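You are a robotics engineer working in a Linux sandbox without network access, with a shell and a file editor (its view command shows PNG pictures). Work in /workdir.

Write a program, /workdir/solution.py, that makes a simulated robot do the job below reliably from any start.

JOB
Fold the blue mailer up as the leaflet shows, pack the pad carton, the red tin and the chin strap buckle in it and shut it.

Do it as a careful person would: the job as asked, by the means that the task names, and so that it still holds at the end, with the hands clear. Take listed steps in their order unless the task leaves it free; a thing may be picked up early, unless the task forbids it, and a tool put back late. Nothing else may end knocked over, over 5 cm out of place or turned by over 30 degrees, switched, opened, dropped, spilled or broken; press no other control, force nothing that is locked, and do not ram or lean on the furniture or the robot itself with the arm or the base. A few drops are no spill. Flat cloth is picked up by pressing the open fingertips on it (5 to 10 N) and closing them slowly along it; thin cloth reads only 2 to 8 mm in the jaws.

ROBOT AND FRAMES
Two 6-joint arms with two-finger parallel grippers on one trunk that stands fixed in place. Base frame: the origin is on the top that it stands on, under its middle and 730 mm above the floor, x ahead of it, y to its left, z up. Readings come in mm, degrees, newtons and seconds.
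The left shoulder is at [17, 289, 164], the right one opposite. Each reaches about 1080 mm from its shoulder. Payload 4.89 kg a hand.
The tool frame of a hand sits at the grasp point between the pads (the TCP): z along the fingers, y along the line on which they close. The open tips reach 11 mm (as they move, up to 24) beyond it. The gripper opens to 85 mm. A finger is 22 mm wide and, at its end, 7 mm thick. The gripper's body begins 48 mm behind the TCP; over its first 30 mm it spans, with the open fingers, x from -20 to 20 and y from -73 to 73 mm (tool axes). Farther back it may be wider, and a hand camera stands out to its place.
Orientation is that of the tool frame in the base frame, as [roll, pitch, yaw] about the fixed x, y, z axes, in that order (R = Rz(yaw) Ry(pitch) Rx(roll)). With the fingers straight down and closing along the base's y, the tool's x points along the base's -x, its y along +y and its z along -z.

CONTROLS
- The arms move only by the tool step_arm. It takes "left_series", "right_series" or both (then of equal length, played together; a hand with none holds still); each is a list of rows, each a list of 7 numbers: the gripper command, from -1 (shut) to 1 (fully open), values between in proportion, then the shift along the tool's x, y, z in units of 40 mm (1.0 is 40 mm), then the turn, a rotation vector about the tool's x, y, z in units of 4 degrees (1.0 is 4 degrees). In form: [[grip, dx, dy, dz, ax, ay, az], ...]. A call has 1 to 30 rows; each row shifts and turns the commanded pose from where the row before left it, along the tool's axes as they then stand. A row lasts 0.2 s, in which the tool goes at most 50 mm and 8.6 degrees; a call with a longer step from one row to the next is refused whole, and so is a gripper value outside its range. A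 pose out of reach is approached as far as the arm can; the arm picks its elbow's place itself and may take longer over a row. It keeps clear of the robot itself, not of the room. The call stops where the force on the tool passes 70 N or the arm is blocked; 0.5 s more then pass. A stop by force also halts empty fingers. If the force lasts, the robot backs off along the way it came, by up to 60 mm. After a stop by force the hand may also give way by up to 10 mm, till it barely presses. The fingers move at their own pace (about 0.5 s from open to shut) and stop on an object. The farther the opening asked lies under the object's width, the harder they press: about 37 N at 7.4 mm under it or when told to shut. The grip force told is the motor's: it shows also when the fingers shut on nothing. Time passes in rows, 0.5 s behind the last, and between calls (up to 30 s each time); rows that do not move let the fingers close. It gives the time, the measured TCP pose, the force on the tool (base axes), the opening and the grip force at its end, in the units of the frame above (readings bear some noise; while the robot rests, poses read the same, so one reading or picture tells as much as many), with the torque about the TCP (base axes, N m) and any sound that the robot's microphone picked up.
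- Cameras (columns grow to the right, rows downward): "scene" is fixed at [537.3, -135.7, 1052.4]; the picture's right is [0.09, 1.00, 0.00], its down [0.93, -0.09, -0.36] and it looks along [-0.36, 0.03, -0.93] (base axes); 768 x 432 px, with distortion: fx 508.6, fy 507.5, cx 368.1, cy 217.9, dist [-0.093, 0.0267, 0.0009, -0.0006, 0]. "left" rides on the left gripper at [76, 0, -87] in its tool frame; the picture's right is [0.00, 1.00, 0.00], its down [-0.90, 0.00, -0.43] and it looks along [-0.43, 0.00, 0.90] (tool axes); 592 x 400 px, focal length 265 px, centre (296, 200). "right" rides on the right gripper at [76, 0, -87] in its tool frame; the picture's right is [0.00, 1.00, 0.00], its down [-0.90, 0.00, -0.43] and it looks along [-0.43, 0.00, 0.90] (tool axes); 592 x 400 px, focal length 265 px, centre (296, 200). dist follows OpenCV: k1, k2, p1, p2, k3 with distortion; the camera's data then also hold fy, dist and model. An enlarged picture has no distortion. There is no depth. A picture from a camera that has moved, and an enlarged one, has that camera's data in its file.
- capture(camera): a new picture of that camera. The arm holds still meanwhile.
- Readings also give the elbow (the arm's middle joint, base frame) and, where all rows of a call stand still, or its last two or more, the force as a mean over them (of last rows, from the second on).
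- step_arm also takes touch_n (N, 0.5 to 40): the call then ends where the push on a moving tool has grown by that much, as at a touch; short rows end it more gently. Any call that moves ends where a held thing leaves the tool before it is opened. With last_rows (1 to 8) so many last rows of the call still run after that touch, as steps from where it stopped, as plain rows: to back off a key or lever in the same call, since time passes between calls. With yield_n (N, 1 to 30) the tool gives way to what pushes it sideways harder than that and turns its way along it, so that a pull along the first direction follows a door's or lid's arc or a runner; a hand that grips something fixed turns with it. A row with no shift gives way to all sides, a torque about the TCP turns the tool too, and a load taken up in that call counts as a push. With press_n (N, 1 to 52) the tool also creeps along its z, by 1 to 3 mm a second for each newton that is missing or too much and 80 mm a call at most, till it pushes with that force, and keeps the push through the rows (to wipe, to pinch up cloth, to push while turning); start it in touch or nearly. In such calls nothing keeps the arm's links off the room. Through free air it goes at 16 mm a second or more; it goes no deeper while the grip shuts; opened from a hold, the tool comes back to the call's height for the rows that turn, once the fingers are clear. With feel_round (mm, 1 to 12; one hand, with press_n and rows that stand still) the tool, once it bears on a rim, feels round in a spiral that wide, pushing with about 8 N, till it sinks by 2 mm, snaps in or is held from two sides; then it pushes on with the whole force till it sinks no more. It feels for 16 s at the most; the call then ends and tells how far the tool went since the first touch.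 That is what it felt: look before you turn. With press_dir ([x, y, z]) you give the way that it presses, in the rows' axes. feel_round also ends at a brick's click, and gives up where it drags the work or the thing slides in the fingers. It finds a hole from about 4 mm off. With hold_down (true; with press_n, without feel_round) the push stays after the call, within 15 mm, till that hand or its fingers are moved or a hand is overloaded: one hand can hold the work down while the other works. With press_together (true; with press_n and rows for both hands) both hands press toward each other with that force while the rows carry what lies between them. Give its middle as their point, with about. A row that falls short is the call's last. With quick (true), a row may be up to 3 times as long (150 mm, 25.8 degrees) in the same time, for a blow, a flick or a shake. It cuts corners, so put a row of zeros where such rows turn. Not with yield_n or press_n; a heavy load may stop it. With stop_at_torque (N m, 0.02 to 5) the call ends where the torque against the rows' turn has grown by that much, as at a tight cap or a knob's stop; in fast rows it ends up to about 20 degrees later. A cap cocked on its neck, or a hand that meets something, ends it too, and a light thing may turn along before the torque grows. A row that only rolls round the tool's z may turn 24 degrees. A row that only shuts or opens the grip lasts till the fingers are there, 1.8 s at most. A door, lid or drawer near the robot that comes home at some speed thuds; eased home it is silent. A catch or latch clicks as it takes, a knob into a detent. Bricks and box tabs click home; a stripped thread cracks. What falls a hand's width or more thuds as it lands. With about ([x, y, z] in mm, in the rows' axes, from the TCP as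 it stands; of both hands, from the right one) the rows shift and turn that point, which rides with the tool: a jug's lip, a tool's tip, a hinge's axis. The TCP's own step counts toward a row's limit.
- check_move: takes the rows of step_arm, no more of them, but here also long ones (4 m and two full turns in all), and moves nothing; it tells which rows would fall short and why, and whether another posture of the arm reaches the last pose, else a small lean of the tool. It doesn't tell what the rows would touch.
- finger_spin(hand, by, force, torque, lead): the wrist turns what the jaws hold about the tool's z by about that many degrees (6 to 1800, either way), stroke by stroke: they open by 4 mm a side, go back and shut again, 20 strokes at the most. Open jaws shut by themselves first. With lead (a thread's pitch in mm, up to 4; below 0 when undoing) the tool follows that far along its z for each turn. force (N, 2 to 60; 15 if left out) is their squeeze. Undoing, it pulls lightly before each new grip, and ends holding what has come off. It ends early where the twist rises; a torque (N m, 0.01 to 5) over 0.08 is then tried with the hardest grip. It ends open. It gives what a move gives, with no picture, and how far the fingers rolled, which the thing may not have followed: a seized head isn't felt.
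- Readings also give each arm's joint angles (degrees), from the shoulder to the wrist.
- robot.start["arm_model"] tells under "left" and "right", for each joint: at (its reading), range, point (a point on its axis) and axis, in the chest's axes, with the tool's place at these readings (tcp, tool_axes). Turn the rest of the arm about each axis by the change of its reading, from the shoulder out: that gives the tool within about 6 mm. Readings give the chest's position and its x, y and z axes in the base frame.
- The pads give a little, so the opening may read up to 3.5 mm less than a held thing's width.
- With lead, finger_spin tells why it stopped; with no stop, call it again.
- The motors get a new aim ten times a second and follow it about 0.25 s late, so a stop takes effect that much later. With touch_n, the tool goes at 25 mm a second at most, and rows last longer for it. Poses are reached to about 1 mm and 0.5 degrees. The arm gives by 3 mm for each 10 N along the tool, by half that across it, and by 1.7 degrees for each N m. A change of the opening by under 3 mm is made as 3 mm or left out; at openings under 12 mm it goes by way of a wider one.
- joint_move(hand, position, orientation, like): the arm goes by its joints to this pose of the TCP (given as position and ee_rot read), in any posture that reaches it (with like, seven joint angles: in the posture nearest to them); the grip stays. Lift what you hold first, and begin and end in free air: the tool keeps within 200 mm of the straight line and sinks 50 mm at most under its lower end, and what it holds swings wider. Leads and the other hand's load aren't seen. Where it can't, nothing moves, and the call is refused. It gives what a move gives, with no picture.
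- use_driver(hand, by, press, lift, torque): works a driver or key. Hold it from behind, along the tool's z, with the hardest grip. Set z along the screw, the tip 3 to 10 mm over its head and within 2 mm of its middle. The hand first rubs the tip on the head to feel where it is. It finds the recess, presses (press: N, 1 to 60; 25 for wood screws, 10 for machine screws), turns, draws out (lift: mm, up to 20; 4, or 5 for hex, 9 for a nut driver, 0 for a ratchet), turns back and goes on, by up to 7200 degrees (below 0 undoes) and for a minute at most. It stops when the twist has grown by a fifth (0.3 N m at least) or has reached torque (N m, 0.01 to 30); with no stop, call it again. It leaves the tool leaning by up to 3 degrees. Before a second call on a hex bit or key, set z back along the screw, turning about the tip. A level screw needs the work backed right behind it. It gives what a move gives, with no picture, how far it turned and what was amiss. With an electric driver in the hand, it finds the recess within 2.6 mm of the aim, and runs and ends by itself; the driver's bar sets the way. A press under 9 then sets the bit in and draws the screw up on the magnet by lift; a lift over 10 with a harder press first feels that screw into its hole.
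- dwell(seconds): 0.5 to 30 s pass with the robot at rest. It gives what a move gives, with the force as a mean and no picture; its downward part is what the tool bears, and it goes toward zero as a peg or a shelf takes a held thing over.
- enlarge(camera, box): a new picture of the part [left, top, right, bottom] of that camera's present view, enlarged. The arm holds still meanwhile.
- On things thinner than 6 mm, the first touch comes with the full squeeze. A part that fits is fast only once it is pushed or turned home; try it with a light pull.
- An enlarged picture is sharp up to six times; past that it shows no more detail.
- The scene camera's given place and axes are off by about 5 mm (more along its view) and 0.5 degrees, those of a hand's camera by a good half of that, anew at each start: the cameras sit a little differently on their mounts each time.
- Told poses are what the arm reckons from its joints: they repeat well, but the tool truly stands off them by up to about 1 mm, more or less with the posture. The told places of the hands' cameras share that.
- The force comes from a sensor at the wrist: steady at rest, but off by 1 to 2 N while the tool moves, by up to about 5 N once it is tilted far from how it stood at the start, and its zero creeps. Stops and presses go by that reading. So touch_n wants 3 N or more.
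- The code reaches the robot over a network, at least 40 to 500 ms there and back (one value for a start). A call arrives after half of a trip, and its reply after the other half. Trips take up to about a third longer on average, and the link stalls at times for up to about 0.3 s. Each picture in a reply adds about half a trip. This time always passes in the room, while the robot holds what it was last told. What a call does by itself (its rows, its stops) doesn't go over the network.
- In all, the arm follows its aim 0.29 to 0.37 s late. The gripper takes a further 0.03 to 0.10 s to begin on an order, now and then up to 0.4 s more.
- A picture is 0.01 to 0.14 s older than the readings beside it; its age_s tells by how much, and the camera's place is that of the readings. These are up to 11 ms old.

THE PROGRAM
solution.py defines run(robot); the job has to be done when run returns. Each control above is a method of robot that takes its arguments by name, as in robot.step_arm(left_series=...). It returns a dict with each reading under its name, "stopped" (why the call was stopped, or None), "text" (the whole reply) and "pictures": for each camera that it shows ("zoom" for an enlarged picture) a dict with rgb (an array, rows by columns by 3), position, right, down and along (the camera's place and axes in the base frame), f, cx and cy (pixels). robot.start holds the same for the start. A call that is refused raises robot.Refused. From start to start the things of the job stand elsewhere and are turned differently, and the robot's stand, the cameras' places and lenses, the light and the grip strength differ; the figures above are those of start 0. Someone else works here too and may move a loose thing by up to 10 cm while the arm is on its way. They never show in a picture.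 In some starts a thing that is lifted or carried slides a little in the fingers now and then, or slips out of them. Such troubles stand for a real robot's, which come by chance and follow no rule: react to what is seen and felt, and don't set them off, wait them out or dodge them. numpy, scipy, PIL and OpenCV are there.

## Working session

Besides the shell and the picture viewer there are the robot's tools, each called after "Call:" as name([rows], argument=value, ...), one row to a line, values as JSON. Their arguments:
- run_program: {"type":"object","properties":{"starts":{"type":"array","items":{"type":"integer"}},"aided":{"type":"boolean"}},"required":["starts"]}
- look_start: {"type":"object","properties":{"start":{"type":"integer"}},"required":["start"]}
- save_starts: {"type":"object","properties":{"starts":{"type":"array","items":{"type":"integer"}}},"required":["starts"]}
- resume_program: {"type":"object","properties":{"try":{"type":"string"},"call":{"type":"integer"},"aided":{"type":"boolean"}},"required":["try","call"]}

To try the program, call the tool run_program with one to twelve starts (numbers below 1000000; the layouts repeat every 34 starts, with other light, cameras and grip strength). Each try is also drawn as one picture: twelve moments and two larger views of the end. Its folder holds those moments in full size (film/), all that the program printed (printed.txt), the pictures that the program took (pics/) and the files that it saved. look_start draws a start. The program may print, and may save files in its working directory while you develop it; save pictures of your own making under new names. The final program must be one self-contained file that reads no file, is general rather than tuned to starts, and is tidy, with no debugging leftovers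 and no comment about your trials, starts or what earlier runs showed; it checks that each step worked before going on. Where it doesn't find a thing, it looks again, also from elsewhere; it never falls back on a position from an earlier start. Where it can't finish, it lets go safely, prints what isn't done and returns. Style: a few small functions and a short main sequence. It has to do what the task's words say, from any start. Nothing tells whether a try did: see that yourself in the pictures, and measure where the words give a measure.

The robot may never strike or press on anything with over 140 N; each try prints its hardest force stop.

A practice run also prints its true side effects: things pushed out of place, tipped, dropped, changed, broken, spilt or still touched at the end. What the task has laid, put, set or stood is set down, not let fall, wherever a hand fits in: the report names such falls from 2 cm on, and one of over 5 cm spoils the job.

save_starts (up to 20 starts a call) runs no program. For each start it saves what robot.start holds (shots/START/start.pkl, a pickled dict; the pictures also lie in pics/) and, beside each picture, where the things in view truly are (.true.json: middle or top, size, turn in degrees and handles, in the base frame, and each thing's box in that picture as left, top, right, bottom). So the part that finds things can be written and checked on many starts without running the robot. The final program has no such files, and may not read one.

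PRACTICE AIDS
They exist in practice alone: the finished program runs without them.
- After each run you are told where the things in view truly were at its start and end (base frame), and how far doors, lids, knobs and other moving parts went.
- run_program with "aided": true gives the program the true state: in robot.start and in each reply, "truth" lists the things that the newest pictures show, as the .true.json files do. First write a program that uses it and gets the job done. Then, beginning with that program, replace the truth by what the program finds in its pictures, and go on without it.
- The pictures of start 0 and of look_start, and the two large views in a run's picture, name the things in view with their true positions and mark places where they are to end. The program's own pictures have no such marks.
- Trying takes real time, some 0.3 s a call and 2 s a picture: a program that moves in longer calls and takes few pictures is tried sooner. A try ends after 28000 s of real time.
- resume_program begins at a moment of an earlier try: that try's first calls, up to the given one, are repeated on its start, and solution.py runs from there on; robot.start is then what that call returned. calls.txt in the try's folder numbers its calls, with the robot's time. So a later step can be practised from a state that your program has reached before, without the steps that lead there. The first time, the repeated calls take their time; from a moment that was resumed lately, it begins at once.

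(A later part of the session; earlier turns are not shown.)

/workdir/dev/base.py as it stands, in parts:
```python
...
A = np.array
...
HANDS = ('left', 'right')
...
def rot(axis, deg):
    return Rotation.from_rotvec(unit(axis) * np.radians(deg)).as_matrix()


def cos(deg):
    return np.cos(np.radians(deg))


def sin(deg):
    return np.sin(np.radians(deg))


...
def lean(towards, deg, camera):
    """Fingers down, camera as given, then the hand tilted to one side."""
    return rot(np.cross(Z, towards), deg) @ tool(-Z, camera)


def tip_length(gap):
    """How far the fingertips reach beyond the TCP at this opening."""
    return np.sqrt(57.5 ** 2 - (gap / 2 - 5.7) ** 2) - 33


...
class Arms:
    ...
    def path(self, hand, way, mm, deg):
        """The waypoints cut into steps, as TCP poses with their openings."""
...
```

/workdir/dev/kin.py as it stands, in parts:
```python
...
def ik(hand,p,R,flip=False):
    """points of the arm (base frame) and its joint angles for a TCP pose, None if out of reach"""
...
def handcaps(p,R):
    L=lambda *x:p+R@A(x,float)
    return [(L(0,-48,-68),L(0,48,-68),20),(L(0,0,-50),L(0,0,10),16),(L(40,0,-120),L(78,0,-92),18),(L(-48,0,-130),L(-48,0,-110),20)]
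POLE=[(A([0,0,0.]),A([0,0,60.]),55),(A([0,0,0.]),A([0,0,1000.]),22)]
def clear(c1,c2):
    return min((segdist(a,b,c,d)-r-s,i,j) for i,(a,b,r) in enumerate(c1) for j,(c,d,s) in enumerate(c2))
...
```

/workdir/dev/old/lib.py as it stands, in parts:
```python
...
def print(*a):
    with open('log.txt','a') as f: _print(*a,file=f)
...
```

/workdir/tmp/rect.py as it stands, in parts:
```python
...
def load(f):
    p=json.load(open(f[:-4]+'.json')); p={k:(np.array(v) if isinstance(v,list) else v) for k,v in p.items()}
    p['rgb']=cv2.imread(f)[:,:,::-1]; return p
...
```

View /workdir/start0/pics/000_scene.png

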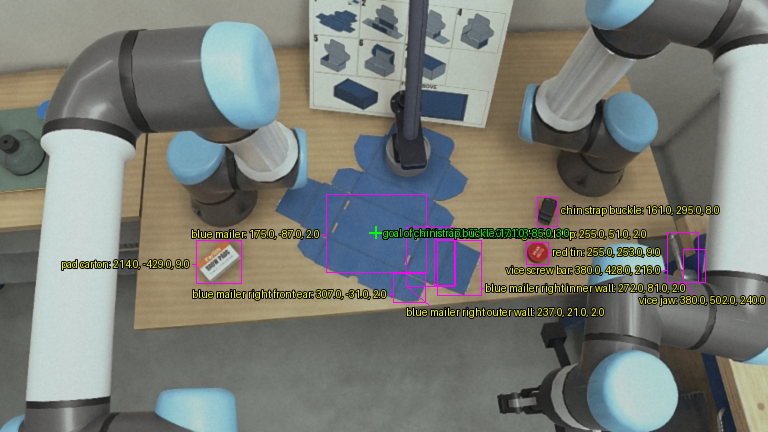

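```bash
cd /workdir; python3 - <<'E'
import json,glob,numpy as np
d=json.load(open('shots/0/pics/000_scene.true.json'))['things']
for t in d: 
    if t['name'] in('pad carton','red tin','chin strap buckle','blue mailer') or 'goal' in t['name']: print(t)
print(set(t['name'] for n in range(34) for f in glob.glob(f'shots/{n}/pics/*.true.json') for t in json.load(open(f))['things'] if not t['name'].startswith('blue mailer ')))
L={}
for n in range(34):
    T={}
    for f in glob.glob(f'shots/{n}/pics/*.true.json'):
        for t in json.load(open(f))['things']: T[t['name']]=t
    s=f'{n:2d} '
    for k,b in(('blue mailer',None),('pad carton',(60,-420)),('red tin',(60,420)),('chin strap buckle',(60,420))):
        t=T.get(k)
        if not t: s+=' | ?'.ljust(30); continue
        c=np.array(t['centre'][:2]); s+=f" | {c[0]:4.0f} {c[1]:4.0f} y{t.get('yaw',0):4.0f}"+(f" r{np.linalg.norm(c-b):4.0f}" if b else '')
    v=T.get('vice screw bar'); s+=f" | vice {v['centre'] if v else ''}"
    cam=json.load(open(f'shots/{n}/pics/000_scene.json'))['position']; s+=f' cam {np.round(cam)}'
    print(s)
E
```

```text
{'name': 'blue mailer', 'centre': [175.0, -87.0, 2.0], 'size': [186.0, 113.0, 3.0], 'yaw': 60.0, 'tilt': 0, 'foot_top_z': [0.0, 3.0], 'box': [326, 194, 426, 272]}
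{'name': 'pad carton', 'centre': [214.0, -429.0, 9.0], 'size': [80.0, 48.0, 17.0], 'yaw': 128.0, 'tilt': 0, 'foot_top_z': [0.0, 17.0], 'box': [196, 240, 241, 283]}
{'name': 'red tin', 'centre': [255.0, 253.0, 9.0], 'size': [44.0, 44.0, 17.0], 'yaw': 139.0, 'tilt': 0, 'foot_top_z': [0.0, 17.0], 'box': [526, 242, 548, 264]}
{'name': 'chin strap buckle', 'centre': [161.0, 295.0, 8.0], 'size': [67.0, 37.0, 16.0], 'yaw': -29.0, 'tilt': 0, 'foot_top_z': [0.0, 16.0], 'box': [537, 197, 557, 226]}
{'sanding block', 'chin strap buckle', 'pad carton', 'red tin', 'vice screw bar', 'paint brush', 'left finishing bench drawer', 'blue mailer', 'masking tape', 'vice jaw'}
 0  |  175  -87 y  60 |  214 -429 y 128 r 154 |  255  253 y 139 r 257 |  161  295 y -29 r 161 | vice [380.0, 428.0, 216.0] cam [ 537. -136. 1052.]
 1  |  194  -33 y  75 |   13 -264 y -53 r 163 |  192  347 y 174 r 151 |  277  378 y 140 r 221 | vice [380.0, 528.0, 216.0] cam [ 372.  -50. 1147.]
 2  |  228  -16 y  87 |  262 -329 y-100 r 222 |  214  319 y   8 r 184 |   90  266 y  80 r 157 | vice [430.0, 478.0, 216.0] cam [ 345.   14. 1085.]
 3  |  253  -30 y  91 |   -5 -256 y  95 r 176 |  170  230 y -98 r 220 |  241  331 y-136 r 202 | vice [380.0, 528.0, 216.0] cam [ 448.   58. 1133.]
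 4  |  232   57 y  78 |   59 -234 y -86 r 186 |  330  318 y 106 r 289 |  129  293 y -42 r 145 | vice [430.0, 478.0, 216.0] cam [ 545.   17. 1004.]
 5  |  225   10 y 103 |  142 -269 y 165 r 172 |   64  159 y  12 r 261 | ?                           | vice  cam [624. 499. 885.]
 6  |  264   57 y  92 |   83 -261 y  36 r 161 |  129  285 y   4 r 152 |   63  272 y -91 r 148 | vice [380.0, 528.0, 216.0] cam [ 322.  -74. 1067.]
 7  |  163  -19 y  77 |  116 -305 y 159 r 128 |  106  224 y  50 r 201 |  332  166 y  38 r 372 | vice  cam [ 500.   55. 1034.]
 8  |  234  -94 y  53 |  316 -286 y  25 r 289 |  160  318 y  46 r 143 |  163  222 y-164 r 223 | vice [430.0, 478.0, 216.0] cam [583. 720. 674.]
 9  |  260  -99 y 120 |  329 -392 y 114 r 270 |  286  184 y  63 r 327 |   66  164 y-171 r 256 | vice  cam [662. 594. 657.]
10  |  255  -20 y 103 |  239 -368 y 171 r 186 | ?                           |  186  249 y-175 r 212 | vice [430.0, 428.0, 216.0] cam [460. 576. 836.]
11  |  223  -59 y  55 |  171 -344 y 164 r 135 |  260  231 y 159 r 275 |   26  236 y -45 r 187 | vice [380.0, 428.0, 216.0] cam [511. 619. 642.]
12  |  210   54 y 118 |  127 -237 y-128 r 195 |  213  283 y 141 r 205 |   37  292 y -39 r 130 | vice [380.0, 478.0, 216.0] cam [ 366.   58. 1177.]
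13  |  255  -90 y  97 |  214 -405 y  38 r 155 |  219  290 y 147 r 205 |  104  225 y  38 r 200 | vice [430.0, 478.0, 216.0] cam [750. 551. 594.]
14  |  246    5 y 107 |  108 -284 y 113 r 144 |   41  171 y-130 r 250 |  230  281 y 147 r 220 | vice [430.0, 478.0, 216.0] cam [ 357.   34. 1085.]
15  |  255 -113 y  84 |  294 -417 y -48 r 234 |  178  269 y-111 r 192 |   58  200 y 155 r 220 | vice  cam [ 378.  -18. 1138.]
16  |  265  -80 y  99 |  193 -385 y -26 r 138 |  280  229 y  -5 r 291 |   89   91 y-135 r 330 | vice [430.0, 378.0, 216.0] cam [611. 606. 700.]
17  |  258  -18 y  94 |  251 -311 y  13 r 220 | ?                           |  177  287 y  32 r 177 | vice  cam [678. 387. 844.]
18  |  242  -80 y  99 |  261 -421 y-144 r 201 |   81   88 y 111 r 333 |  117  250 y  59 r 179 | vice [380.0, 428.0, 216.0] cam [ 322.  -74. 1108.]
19  |  235    5 y  86 |  194 -347 y 107 r 153 | ?                           |  209  327 y -52 r 176 | vice [430.0, 478.0, 216.0] cam [804. 554. 818.]
20  |  248  -29 y 102 |  223 -367 y  79 r 171 |  248  305 y 160 r 220 |  303  212 y-124 r 320 | vice [380.0, 528.0, 216.0] cam [ 522.   72. 1098.]
21  |  229  -31 y  70 |  251 -427 y -90 r 191 |  205  224 y -86 r 244 |   92  267 y-121 r 156 | vice [380.0, 528.0, 216.0] cam [ 330. -138. 1074.]
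22  |  198  -20 y 117 |  247 -378 y -39 r 192 |  230  256 y  10 r 236 |  132  266 y-173 r 170 | vice [380.0, 528.0, 216.0] cam [ 452.  274. 1402.]
23  |  224 -164 y  70 |  318 -388 y-154 r 260 |  186  114 y  -8 r 331 |  305  251 y  45 r 298 | vice [430.0, 428.0, 216.0] cam [664. 582. 620.]
24  |  262 -208 y  51 |  286 -461 y  51 r 230 |  290  193 y -86 r 323 |  234   94 y -95 r 370 | vice  cam [688. 700. 974.]
25  |  261  -16 y 117 |  325 -311 y  66 r 287 |   45  180 y-107 r 240 |  304  210 y-150 r 322 | vice [430.0, 478.0, 216.0] cam [ 917.  666. 1520.]
26  |  228   17 y 119 |  113 -259 y-159 r 169 |  191  293 y 167 r 182 |  306  219 y-142 r 318 | vice  cam [ 482.  293. 1006.]
27  |  246 -157 y  55 |  273 -511 y-122 r 232 |  198  167 y 121 r 288 |  104  205 y -42 r 219 | vice  cam [ 479.  126. 1011.]
28  |  302   55 y  84 |  176 -262 y 109 r 196 |  313  329 y 176 r 269 |  124  272 y 122 r 161 | vice [430.0, 528.0, 216.0] cam [ 480.   -0. 1150.]
29  |  161   23 y  84 |   20 -285 y 103 r 141 |  179  269 y  63 r 192 |  105  258 y  74 r 168 | vice [380.0, 528.0, 216.0] cam [ 379.   24. 1078.]
30  |  173   13 y  98 |   11 -234 y -52 r 192 |  277  174 y  93 r 328 |  227  290 y -59 r 212 | vice [380.0, 528.0, 216.0] cam [ 400.  188. 1101.]
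31  |  280 -154 y  71 |  280 -492 y -48 r 231 |  316  119 y 178 r 395 |  149  129 y-116 r 304 | vice  cam [397. 550. 656.]
32  |  287  -54 y  97 |  216 -365 y-136 r 165 |  156  158 y  -5 r 279 |    2  209 y-143 r 219 | vice [430.0, 478.0, 216.0] cam [ 406. -168. 1070.]
33  |  207  -77 y 126 |  264 -371 y -43 r 210 |  204  171 y-177 r 288 |  200  266 y  75 r 208 | vice [430.0, 428.0, 216.0] cam [611. 589. 646.]
```

```bash
cd /workdir; cat > tmp/g1.py <<'E'
import sys,json,glob,pickle; sys.path[:0]=['/workdir/dev']
from kin import *
from base import *
LIM=A([[-170,170],[-95,112],[2,164],[-66,273],[-170,170],[-175,175]])
def margin(h,tip,R,gap=60,E=350):
    p=tip-R[:,2]*tip_length(gap); o=ik(h,p,R)
    if o is None: return -99,'reach'
    q,c=o; m=np.minimum(q-LIM[:,0],LIM[:,1]-q); m[4]=min(m[4],q[4]-15,165-q[4]); hc=handcaps(p,R)
    x=E+30; vice=[(A([x-85,428,216.]),A([x+85,428,216.]),10),(A([x,420,216.]),A([x,500,216.]),20),(A([x-50,510,240.]),A([x+50,510,240.]),35),(A([x-110,500,150.]),A([x+400,500,150.]),25)]
    s=1 if h=='right' else -1
    ob=[(A([60,420*s,0.]),A([60,420*s,230.]),70)]
    C=c+hc
    return min((m.min()*3,f'q{m.argmin()+1}'),(clear(c[:3],c[5:]+hc)[0]-15,'self'),(clear(C[2:],POLE)[0]-10,'pole'),(clear(C[2:],vice)[0]-10,'vice'),(clear(C[2:],ob)[0]-15,'otherbase'),(min(min(a[0],b[0])-r for a,b,r in C)-(E-700),'wall'))
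def layouts():
    L={}
    for n in range(34):
        T={}
        for f in glob.glob(f'/workdir/shots/{n}/pics/*.true.json'):
            for t in json.load(open(f))['things']: T[t['name']]=t
        L[n]=T
    return L
if __name__=='__main__':
  for n,T in layouts().items():
    s=f'{n:2d}'
    for k in('pad carton','red tin','chin strap buckle'):
        if k not in T: s+=' | '+' '*36; continue
        t=T[k]; c=A([*t['centre'][:2],5.]); yaws={'pad carton':[0,180],'red tin':range(0,360,30),'chin strap buckle':[0,180]}[k]
        s+=' |'
        for h in HANDS:
            best=None
            for l in(0,15,25,35,45,55):
                ms=[]
                for y in yaws:
                    d=rot(Z,t['yaw']+y)@X
                    for sg in(1,-1):
                        R=lean(d*sg,l,d); ms.append(min(margin(h,c,R),margin(h,c+Z*90,R)))
                m=max(ms)
                if best is None or m>best[0]: best=m,l
                if m[0]>10: break
            s+=f" {h[0]}:{best[1]:2d} "+('ok' if best[0][0]>10 else f'{best[0][1]}{best[0][0]:.0f}').ljust(12)
    print(s)
E
python3 tmp/g1.py
```

```text
 0 | l:25 pole-40      r:45 ok           | l: 0 ok           r: 0 ok           | l:15 ok           r: 0 ok          
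 1 | l: 0 ok           r:25 ok           | l:25 ok           r:25 ok           | l:15 vice6        r:25 ok          
 2 | l:15 ok           r:15 ok           | l:15 ok           r:15 ok           | l:25 ok           r:15 ok          
 3 | l: 0 ok           r:15 ok           | l:15 ok           r: 0 ok           | l:15 vice-4       r:25 pole2       
 4 | l: 0 ok           r:15 ok           | l: 0 ok           r: 0 ok           | l:25 ok           r:15 ok          
 5 | l: 0 ok           r:35 self1        | l: 0 ok           r:15 ok           |                                     
 6 | l: 0 ok           r:35 ok           | l:25 ok           r: 0 ok           | l:25 ok           r:15 ok          
 7 | l:55 pole3        r:55 self-16      | l:15 ok           r: 0 ok           | l: 0 ok           r: 0 ok          
 8 | l: 0 ok           r: 0 ok           | l:25 ok           r:15 ok           | l:15 ok           r: 0 ok          
 9 | l:55 pole10       r: 0 ok           | l: 0 ok           r: 0 ok           | l: 0 ok           r:15 ok          
10 | l:25 ok           r:15 ok           |                                      | l:15 ok           r: 0 ok          
11 | l:45 ok           r:55 ok           | l: 0 ok           r: 0 ok           | l:35 ok           r: 0 ok          
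12 | l: 0 ok           r:15 ok           | l:15 ok           r: 0 ok           | l:55 self-4       r:25 ok          
13 | l:35 ok           r:25 ok           | l:15 ok           r: 0 ok           | l:25 ok           r: 0 ok          
14 | l:15 ok           r:35 ok           | l: 0 ok           r:15 ok           | l:15 ok           r: 0 ok          
15 | l: 0 pole-15      r:15 ok           | l:15 ok           r: 0 ok           | l:15 ok           r: 0 ok          
16 | l:25 pole-13      r:35 ok           | l: 0 ok           r: 0 ok           | l: 0 ok           r:15 ok          
17 | l:15 ok           r:15 ok           |                                      | l:35 vice-3       r: 0 ok          
18 | l:25 ok           r:15 ok           | l: 0 ok           r:15 ok           | l:25 ok           r: 0 ok          
19 | l:25 pole6        r:55 ok           |                                      | l:15 ok           r:15 ok          
20 | l:35 ok           r:35 ok           | l:15 ok           r:15 ok           | l: 0 ok           r: 0 ok          
21 | l:55 ok           r:55 ok           | l:15 ok           r: 0 ok           | l:25 ok           r: 0 ok          
22 | l:15 pole-12      r:25 ok           | l:15 ok           r: 0 ok           | l:35 q63          r: 0 ok          
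23 | l:15 ok           r: 0 ok           | l: 0 ok           r: 0 ok           | l: 0 ok           r: 0 ok          
24 | l:25 ok           r:15 ok           | l: 0 ok           r: 0 ok           | l: 0 ok           r: 0 ok          
25 | l: 0 ok           r: 0 ok           | l:15 ok           r:15 ok           | l: 0 ok           r: 0 ok          
26 | l: 0 ok           r:35 ok           | l:15 ok           r:15 ok           | l: 0 ok           r: 0 ok          
27 | l:35 ok           r:25 ok           | l: 0 ok           r: 0 ok           | l:15 ok           r: 0 ok          
28 | l: 0 ok           r:25 ok           | l: 0 ok           r:15 ok           | l:15 ok           r:15 ok          
29 | l:15 ok           r:25 ok           | l:15 ok           r: 0 ok           | l:25 ok           r: 0 ok          
30 | l: 0 ok           r:15 ok           | l: 0 ok           r: 0 ok           | l:15 ok           r: 0 ok          
31 | l:15 pole-42      r:15 ok           | l: 0 ok           r: 0 ok           | l: 0 ok           r: 0 ok          
32 | l:25 ok           r:25 ok           | l: 0 ok           r: 0 ok           | l:15 ok           r: 0 ok          
33 | l:15 pole-5       r:15 ok           | l: 0 ok           r: 0 ok           | l:15 ok           r: 0 ok          
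```

```bash
cd /workdir; for f in runs/*/pics/*.json; do case $f in *000_*|*true*) ;; *) echo $f;; esac; done | grep -v zoom | head -40; python3 - <<'E'
import cv2,glob,json
S={}
for f in sorted(glob.glob('/workdir/runs/*/pics/*zoom.png')):
    im=cv2.imread(f); j=json.load(open(f[:-4]+'.json')); S.setdefault((im.shape,round(j['f'])),f)
for k,v in S.items(): print(k,v)
E
cat runs/004_start28/pics/006_zoom.json; ls runs/004_start28 runs/004_start28/pics; ls runs | head -20
```

```text
runs/005_start28/pics/003_left.json
runs/005_start28/pics/004_right.json
runs/005_start28/pics/016_right.json
runs/010_start28/pics/030_scene.json
runs/010_start28/pics/039_scene.json
runs/011_start28/pics/013_scene.json
runs/011_start28/pics/041_scene.json
runs/011_start28/pics/044_scene.json
runs/012_start28/pics/013_scene.json
runs/017_start0/pics/116_scene.json
runs/017_start0/pics/151_left.json
runs/017_start0/pics/152_right.json
runs/018_start0/pics/148_left.json
runs/018_start0/pics/149_right.json
runs/020_start0/pics/035_scene.json
runs/024_start0/pics/130_left.json
runs/025_start0/pics/134_scene.json
runs/025_start0/pics/152_left.json
runs/025_start0/pics/153_right.json
runs/027_start0/pics/149_scene.json
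runs/027_start0/pics/164_left.json
runs/027_start0/pics/165_right.json
runs/028_start0/pics/151_scene.json
runs/028_start0/pics/167_left.json
runs/028_start0/pics/168_right.json
runs/030_start0/pics/167_left.json
runs/030_start0/pics/170_scene.json
runs/030_start0/pics/172_left.json
runs/031_start0/pics/160_scene.json
runs/031_start0/pics/162_left.json
runs/032_start0/pics/166_left.json
runs/032_start0/pics/173_left.json
runs/032_start0/pics/176_scene.json
runs/032_start0/pics/178_left.json
runs/033_start0/pics/126_scene.json
runs/033_start0/pics/167_left.json
runs/034_start0/pics/169_scene.json
runs/034_start0/pics/171_left.json
runs/035_start0/pics/167_left.json
runs/035_start0/pics/168_right.json
((435, 768, 3), 954) /workdir/runs/004_start20/pics/001_zoom.png
((435, 768, 3), 2061) /workdir/runs/004_start20/pics/002_zoom.png
((435, 768, 3), 2063) /workdir/runs/004_start20/pics/003_zoom.png
((435, 768, 3), 2106) /workdir/runs/004_start20/pics/004_zoom.png
((435, 768, 3), 2100) /workdir/runs/004_start20/pics/005_zoom.png
((435, 768, 3), 740) /workdir/runs/004_start20/pics/006_zoom.png
((435, 768, 3), 1246) /workdir/runs/004_start28/pics/001_zoom.png
((435, 768, 3), 2641) /workdir/runs/004_start28/pics/002_zoom.png
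((435, 768, 3), 2667) /workdir/runs/004_start28/pics/003_zoom.png
((435, 768, 3), 2684) /workdir/runs/004_start28/pics/004_zoom.png
((435, 768, 3), 2705) /workdir/runs/004_start28/pics/005_zoom.png
((435, 768, 3), 942) /workdir/runs/004_start28/pics/006_zoom.png
((435, 768, 3), 1265) /workdir/runs/005_start28/pics/002_zoom.png
((435, 768, 3), 1490) /workdir/runs/013_start0/pics/016_zoom.png
((435, 768, 3), 1480) /workdir/runs/014_start0/pics/057_zoom.png
((435, 768, 3), 1482) /workdir/runs/017_start0/pics/134_zoom.png
((435, 768, 3), 1483) /workdir/runs/018_start0/pics/113_zoom.png
((435, 768, 3), 1484) /workdir/runs/039_start0/pics/271_zoom.png
{"position": [480.0, -0.2, 1150.2], "right": [0.0207, 0.9998, 0.0], "down": [0.9723, -0.0202, -0.2327], "along": [-0.2326, 0.0048, -0.9725], "f": 941.6, "cx": 342.4, "cy": 189.3, "age_s": 0.088}runs/004_start28:
calls.txt
film
film.png
pics
printed.txt
solution.py

runs/004_start28/pics:
000_left.json
000_left.png
000_right.json
000_right.png
000_scene.json
000_scene.png
001_zoom.json
001_zoom.png
002_zoom.json
002_zoom.png
003_zoom.json
003_zoom.png
004_zoom.json
004_zoom.png
005_zoom.json
005_zoom.png
006_zoom.json
006_zoom.png
002_start1
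004_start20
004_start28
005_start28
006_start28
007_start28
008_start28
009_start28
010_start28
011_start28
012_start28
013_start0
014_start0
015_start0
016_start0
017_start0
018_start0
019_start0
020_start0
021_start0
```

```bash
cd /workdir; python3 - <<'E'
import cv2,numpy as np
f=['runs/005_start28/pics/003_left.png','runs/005_start28/pics/004_right.png','shots/0/pics/000_left.png','runs/017_start0/pics/151_left.png','runs/028_start0/pics/168_right.png','runs/035_start0/pics/167_left.png']
ims=[cv2.imread(x) for x in f]
cv2.imwrite('tmp/a.png',np.vstack([np.hstack(ims[:3]),np.hstack(ims[3:])]))
E
```

```text
(no output)
```

View /workdir/tmp/a.png

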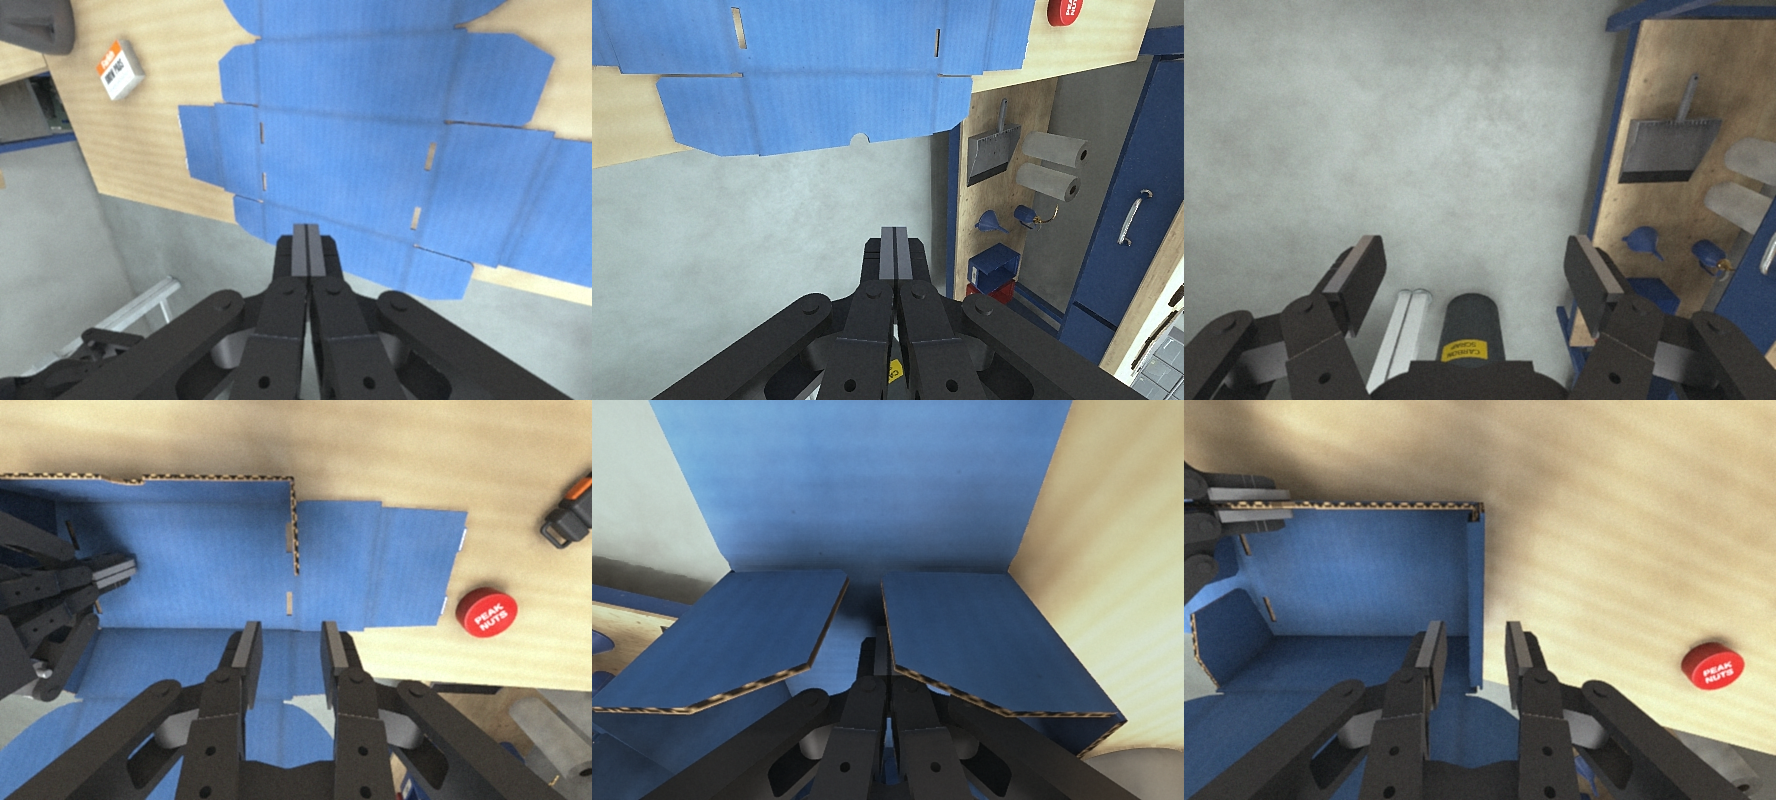

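```bash
cd /workdir; grep -l check_move runs/*/calls.txt | head; grep -h -A6 -i "fall short\|would" runs/00[2-9]*/printed.txt | head -30; cat > tmp/g2.py <<'E'
import sys; sys.path[:0]=['/workdir/dev','/workdir/tmp']
from g1 import *
# self margin of the right hand by item radius, lean, direction of lean from radial; camera low / high
for cam in(1,-1):
  for r in(130,160,190,220):
    for l in(15,25,35,45):
        s=f'cam{cam:2d} r{r} l{l}: '
        for a in range(-90,91,15):
            az=30; c=A([60+r*cos(az),-420+r*sin(az),4]); d=rot(Z,az+a)@X; R=lean(d,l,d*cam)
            ms=[]
            for p in (c,c-R[:,2]*70):
                o=ik('right',p-R[:,2]*18,R)
                if o is None: ms.append(-99); continue
                q,cc=o; ms.append(min(clear(cc[:3],cc[5:]+handcaps(p-R[:,2]*18,R))[0],(164-q[2])*5,(273-q[3])*5))
            w=c-R[:,2]*260; s+=f'{min(ms):4.0f}/{np.hypot(w[0]-60,w[1]+420):3.0f}'
        print(s)
E
python3 tmp/g2.py
```

```text
runs/009_start28/calls.txt
runs/015_start0/calls.txt
cam 1 r130 l15:  -70/146 -66/161 -46/174 -29/184 -15/191  -3/196   1/197  -2/196  -8/191 -17/184 -27/174 -34/161 -32/146
cam 1 r130 l25:  -66/170 -38/191 -17/208   1/222  16/232  27/238  26/240  22/238  15/232   5/222 -10/208 -31/191 -52/170
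cam 1 r130 l35:  -41/198 -14/222   9/242  29/258  45/270  52/277  53/279  49/277  41/270  29/258  13/242 -11/222 -45/198
cam 1 r130 l45:  -17/225  11/251  35/273  52/291  53/303  54/311  54/314  54/311  53/303  52/291  37/273  15/251 -20/225
cam 1 r160 l15:  -43/174 -24/189  -7/202   7/213  16/221  18/226  17/227  14/226   9/221   1/213 -11/202 -25/189 -38/174
cam 1 r160 l25:  -33/194  -7/216  15/235  33/250  43/261  46/268  46/270  42/268  35/261  24/250   9/235 -13/216 -42/194
cam 1 r160 l35:  -17/219  13/245  38/268  58/286  70/299  75/306  75/309  71/306  63/299  49/286  31/268   9/245 -28/219
cam 1 r160 l45:    3/244  35/273  61/298  82/318  83/332  84/341  84/344  84/341  83/332  76/318  56/298  31/273  -4/244
cam 1 r190 l15:    4/202  14/217  22/231  29/242  33/251  36/256  35/257  33/256  27/251  19/242   9/231  -7/217 -25/202
cam 1 r190 l25:    6/219  28/243  45/263  55/279  63/290  67/297  67/300  63/297  55/290  44/279  28/263   9/243 -21/219
cam 1 r190 l35:   16/242  44/270  68/294  82/314  92/328  97/336  98/339  93/336  84/328  70/314  51/294  27/270  -6/242
cam 1 r190 l45:   31/264  63/297  90/324 108/345 113/361 114/371 114/374 114/371 113/361  97/345  75/324  48/297  15/264
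cam 1 r220 l15:   18/230  29/246  39/260  47/272  52/280  55/286  55/287  53/286  47/280  39/272  28/260  15/246  -2/230
cam 1 r220 l25:   31/246  48/270  63/291  75/308  83/320  88/327  88/330  85/327  77/320  65/308  49/291  29/270   4/246
cam 1 r220 l35:   45/266  68/296  87/322 102/342 113/357 119/366 120/369 116/366 106/357  91/342  71/322  46/296  17/266
cam 1 r220 l45:   61/287  88/321 111/350 129/373 142/390 144/400 144/404 144/400 135/390 118/373  95/350  66/321  32/287
cam-1 r130 l15:  -70/146 -57/161 -49/174 -42/184 -33/191 -22/196 -10/197  -2/196  -8/191 -17/184 -27/174 -34/161 -32/146
cam-1 r130 l25:  -58/170 -53/191 -42/208 -26/222 -12/232   1/238  12/240  21/238  15/232   5/222 -10/208 -31/191 -52/170
cam-1 r130 l35:  -54/198 -43/222 -22/242  -3/258  13/270  26/277  36/279  43/277  41/270  29/258  13/242 -11/222 -45/198
cam-1 r130 l45:  -46/225 -22/251   2/273  22/291  39/303  52/311  54/314  54/311  53/303  52/291  37/273  15/251 -20/225
cam-1 r160 l15:  -46/174 -40/189 -30/202 -18/213  -6/221   6/226  17/227  14/226   9/221   1/213 -11/202 -25/189 -38/174
cam-1 r160 l25:  -49/194 -34/216 -15/235   2/250  17/261  30/268  41/270  42/268  35/261  24/250   9/235 -13/216 -42/194
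cam-1 r160 l35:  -44/219 -18/245   6/268  26/286  42/299  56/306  66/309  71/306  63/299  49/286  31/268   9/245 -28/219
cam-1 r160 l45:  -28/244   2/273  28/298  50/318  68/332  81/341  84/344  84/341  83/332  76/318  56/298  31/273  -4/244
cam-1 r190 l15:   -8/202  -5/217   3/231  14/242  25/251  36/256  35/257  33/256  27/251  19/242   9/231  -7/217 -25/202
cam-1 r190 l25:  -13/219   1/243  17/263  34/279  48/290  60/297  67/300  63/297  55/290  44/279  28/263   9/243 -21/219
cam-1 r190 l35:   -9/242  14/270  36/294  56/314  73/328  86/336  96/339  93/336  84/328  70/314  51/294  27/270  -6/242
cam-1 r190 l45:    2/264  31/297  57/324  79/345  97/361 111/371 114/374 114/371 113/361  97/345  75/324  48/297  15/264
cam-1 r220 l15:   18/230  29/246  39/260  47/272  52/280  55/286  55/287  53/286  47/280  39/272  28/260  15/246  -2/230
cam-1 r220 l25:   28/246  39/270  52/291  66/308  79/320  88/327  88/330  85/327  77/320  65/308  49/291  29/270   4/246
cam-1 r220 l35:   29/266  49/296  68/322  87/342 103/357 116/366 120/369 116/366 106/357  91/342  71/322  46/296  17/266
cam-1 r220 l45:   37/287  63/321  88/350 110/373 127/390 141/400 144/404 144/400 135/390 118/373  95/350  66/321  32/287
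```

```bash
cd /workdir; python3 - <<'E'
import pickle,numpy as np
for n in range(0,34):
    s=pickle.load(open(f'shots/{n}/start.pkl','rb'))
    print(n,s['left_position'],s['left_ee_rot'],s['right_position'],s['right_ee_rot'],[round(s['pictures'][c]['f']) for c in('left','right')],[(s['pictures'][c]['cx'],s['pictures'][c]['cy'],'dist' in s['pictures'][c]) for c in('left',)]) if n%3==0 else 0
print(s['pictures']['left'].keys())
E
grep -n check_move -A3 runs/015_start0/solution.py | head -12; head -c 1500 runs/015_start0/printed.txt; ls runs/015_start0; head -20 runs/015_start0/log.txt | cut -c1-300
```

```text
0 [548.7, 116.8, 269.4] [180.0, 0.0, -180.0] [663.1, -305.3, 290.1] [-180.0, 0.0, 180.0] [265, 265] [(296.0, 200.0, False)]
3 [636.6, 359.4, 338.3] [-180.0, 0.0, -179.9] [541.2, -148.1, 319.4] [179.9, 0.1, 179.9] [265, 265] [(296.0, 200.0, False)]
6 [419.0, 464.3, 335.0] [180.0, 0.1, 180.0] [559.7, -42.6, 260.7] [179.9, 0.0, 179.9] [265, 265] [(296.0, 200.0, False)]
9 [546.6, 125.8, 316.1] [-180.0, 0.0, -180.0] [621.2, -468.3, 295.9] [180.0, 0.0, 179.9] [265, 265] [(296.0, 200.0, False)]
12 [298.2, 754.6, 249.0] [-179.9, -0.1, 180.0] [561.2, -6.2, 302.3] [-180.0, 0.1, 180.0] [265, 265] [(296.0, 200.0, False)]
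15 [547.3, 123.4, 325.0] [-180.0, -0.1, -179.9] [601.8, -463.5, 287.4] [180.0, 0.1, 179.9] [265, 265] [(296.0, 200.0, False)]
18 [560.4, 29.9, 277.1] [-180.0, 0.0, 180.0] [555.6, -430.3, 267.9] [180.0, 0.0, 180.0] [265, 265] [(296.0, 200.0, False)]
21 [596.7, 189.6, 259.0] [-180.0, 0.0, 179.9] [505.6, -243.0, 302.8] [-180.0, 0.0, -180.0] [265, 265] [(296.0, 200.0, False)]
24 [383.5, -61.3, 338.0] [180.0, 0.0, 180.0] [482.9, -465.6, 335.8] [180.0, 0.0, 180.0] [265, 265] [(296.0, 200.0, False)]
27 [560.1, -31.8, 312.8] [-180.0, 0.0, 180.0] [477.6, -497.1, 306.3] [-180.0, 0.0, 180.0] [265, 265] [(296.0, 200.0, False)]
30 [600.5, 373.9, 299.2] [180.0, 0.1, 180.0] [555.6, -76.9, 262.9] [179.9, 0.0, 180.0] [265, 265] [(296.0, 200.0, False)]
33 [545.6, 131.7, 266.8] [180.0, 0.0, 180.0] [525.8, -337.3, 252.4] [-180.0, 0.0, 180.0] [265, 265] [(296.0, 200.0, False)]
dict_keys(['position', 'right', 'down', 'along', 'f', 'cx', 'cy', 'age_s', 'rgb'])
320:                if k!='check_move' and l.split(':')[0].strip() not in r and not l.startswith('stopped') and k not in('capture','enlarge') or 'sound' in l: log('  NOTE',s.n,l[:200])
321-            return r
322-        return f
323-    def parts(s):
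--
356:    log(robot.check_move(right_series=rows[:30])['text'])
357-    r=robot.step_arm(right_series=rows[:8]); log(r['text'])
calls.txt
film
film.png
log.txt
printed.txt
solution.py
[-3.4, -0.8, 0.0, 150.1, 135.9, 50.2, -91.6]
right hand would fall short: row 8, 9, 10, 11, 12, 13, 14, 15, 16, 17, 18, 19, 20, 21, 22, 23, 24, 25, 26, 27, 28, 29, 30 (row 8: the arm would meet the robot's body; short by 3.0 mm and 4.0 degrees; another posture of the arm reaches the last pose)
t: 142.7
left_position: [269.1, 192.9, 26.3]
left_ee_rot: [179.8, 0.1, 89.7]
left_contact_force: [-6.7, 1.9, 35.3]
left_still pressing with: 35
left_wrist_torque: [0.04, 0.0, 0.0]
left_finger_gap: 0.0
left_finger_force: 27.1
left_joint angles: [21.6, -7.0, 0.0, 151.3, 144.5, 90.0, -68.7]
left_elbow: [8.8, 433.0, 586.0]
right_position: [308.2, -145.1, 55.7]
right_ee_rot: [166.4, 35.4, -119.4]
right_contact_force: [2.3, 1.8, -2.4]
right_wrist_torque: [0.01, 0.18, 0.14]
right_finger_gap: 6.0
right_finger_force: 0.3
right_joint angles: [-1.4, -8.0, 0.0, 159.4, 155.4, 52.6, -65.1]
right_elbow: [0.9, -412.0, 585.1]
```

```bash
cd /workdir; python3 - <<'E'
import pickle,numpy as np
for n in range(0,34):
    s=pickle.load(open(f'shots/{n}/start.pkl','rb'))
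    print(n,np.round(s['left_position']).astype(int),np.round(s['right_position']).astype(int),end=' | ' if n%3<2 else '\n')
E
python3 - <<'E'
import cv2,numpy as np
ims=[cv2.resize(cv2.imread(f'/workdir/shots/{n}/pics/000_scene.png'),(512,288),interpolation=cv2.INTER_AREA) for n in (6,12,13,22,25,31)]
ims2=[cv2.resize(cv2.imread(f'/workdir/shots/{n}/pics/000_left.png'),(512,346),interpolation=cv2.INTER_AREA) for n in (6,12,3)]
cv2.imwrite('/workdir/tmp/a.png',np.vstack([np.hstack(ims[:3]),np.hstack(ims[3:]),np.hstack(ims2)]))
E
```

```text
0 [549 117 269] [ 663 -305  290] | 1 [593 442 309] [555 -84 297] | 2 [537 335 241] [ 540 -152  329]
3 [637 359 338] [ 541 -148  319] | 4 [351 438 252] [562 -11 257] | 5 [580 364 246] [556 -72 317]
6 [419 464 335] [560 -43 261] | 7 [564 258 243] [ 506 -240  323] | 8 [532 178 339] [ 641 -270  263]
9 [547 126 316] [ 621 -468  296] | 10 [594 268 291] [ 564 -300  290] | 11 [536 164 332] [ 528 -316  254]
12 [298 755 249] [561  -6 302] | 13 [629 146 239] [ 567 -381  243] | 14 [541 326 310] [ 541 -147  269]
15 [547 123 325] [ 602 -464  287] | 16 [547 123 308] [ 628 -406  233] | 17 [596 263 238] [ 602 -246  288]
18 [560  30 277] [ 556 -430  268] | 19 [614 435 250] [ 548 -117  338] | 20 [604 321 319] [ 666 -268  260]
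21 [597 190 259] [ 506 -243  303] | 22 [605 251 281] [ 544 -136  282] | 23 [557  70 320] [ 491 -503  263]
24 [384 -61 338] [ 483 -466  336] | 25 [539 291 319] [ 514 -226  296] | 26 [495 382 240] [556 -76 331]
27 [560 -32 313] [ 478 -497  306] | 28 [577 565 303] [560 -40 329] | 29 [396 451 339] [474  -3 335]
30 [600 374 299] [556 -77 263] | 31 [475   2 275] [ 524 -463  283] | 32 [537 162 326] [ 583 -314  308]
33 [546 132 267] [ 526 -337  252] | 
```

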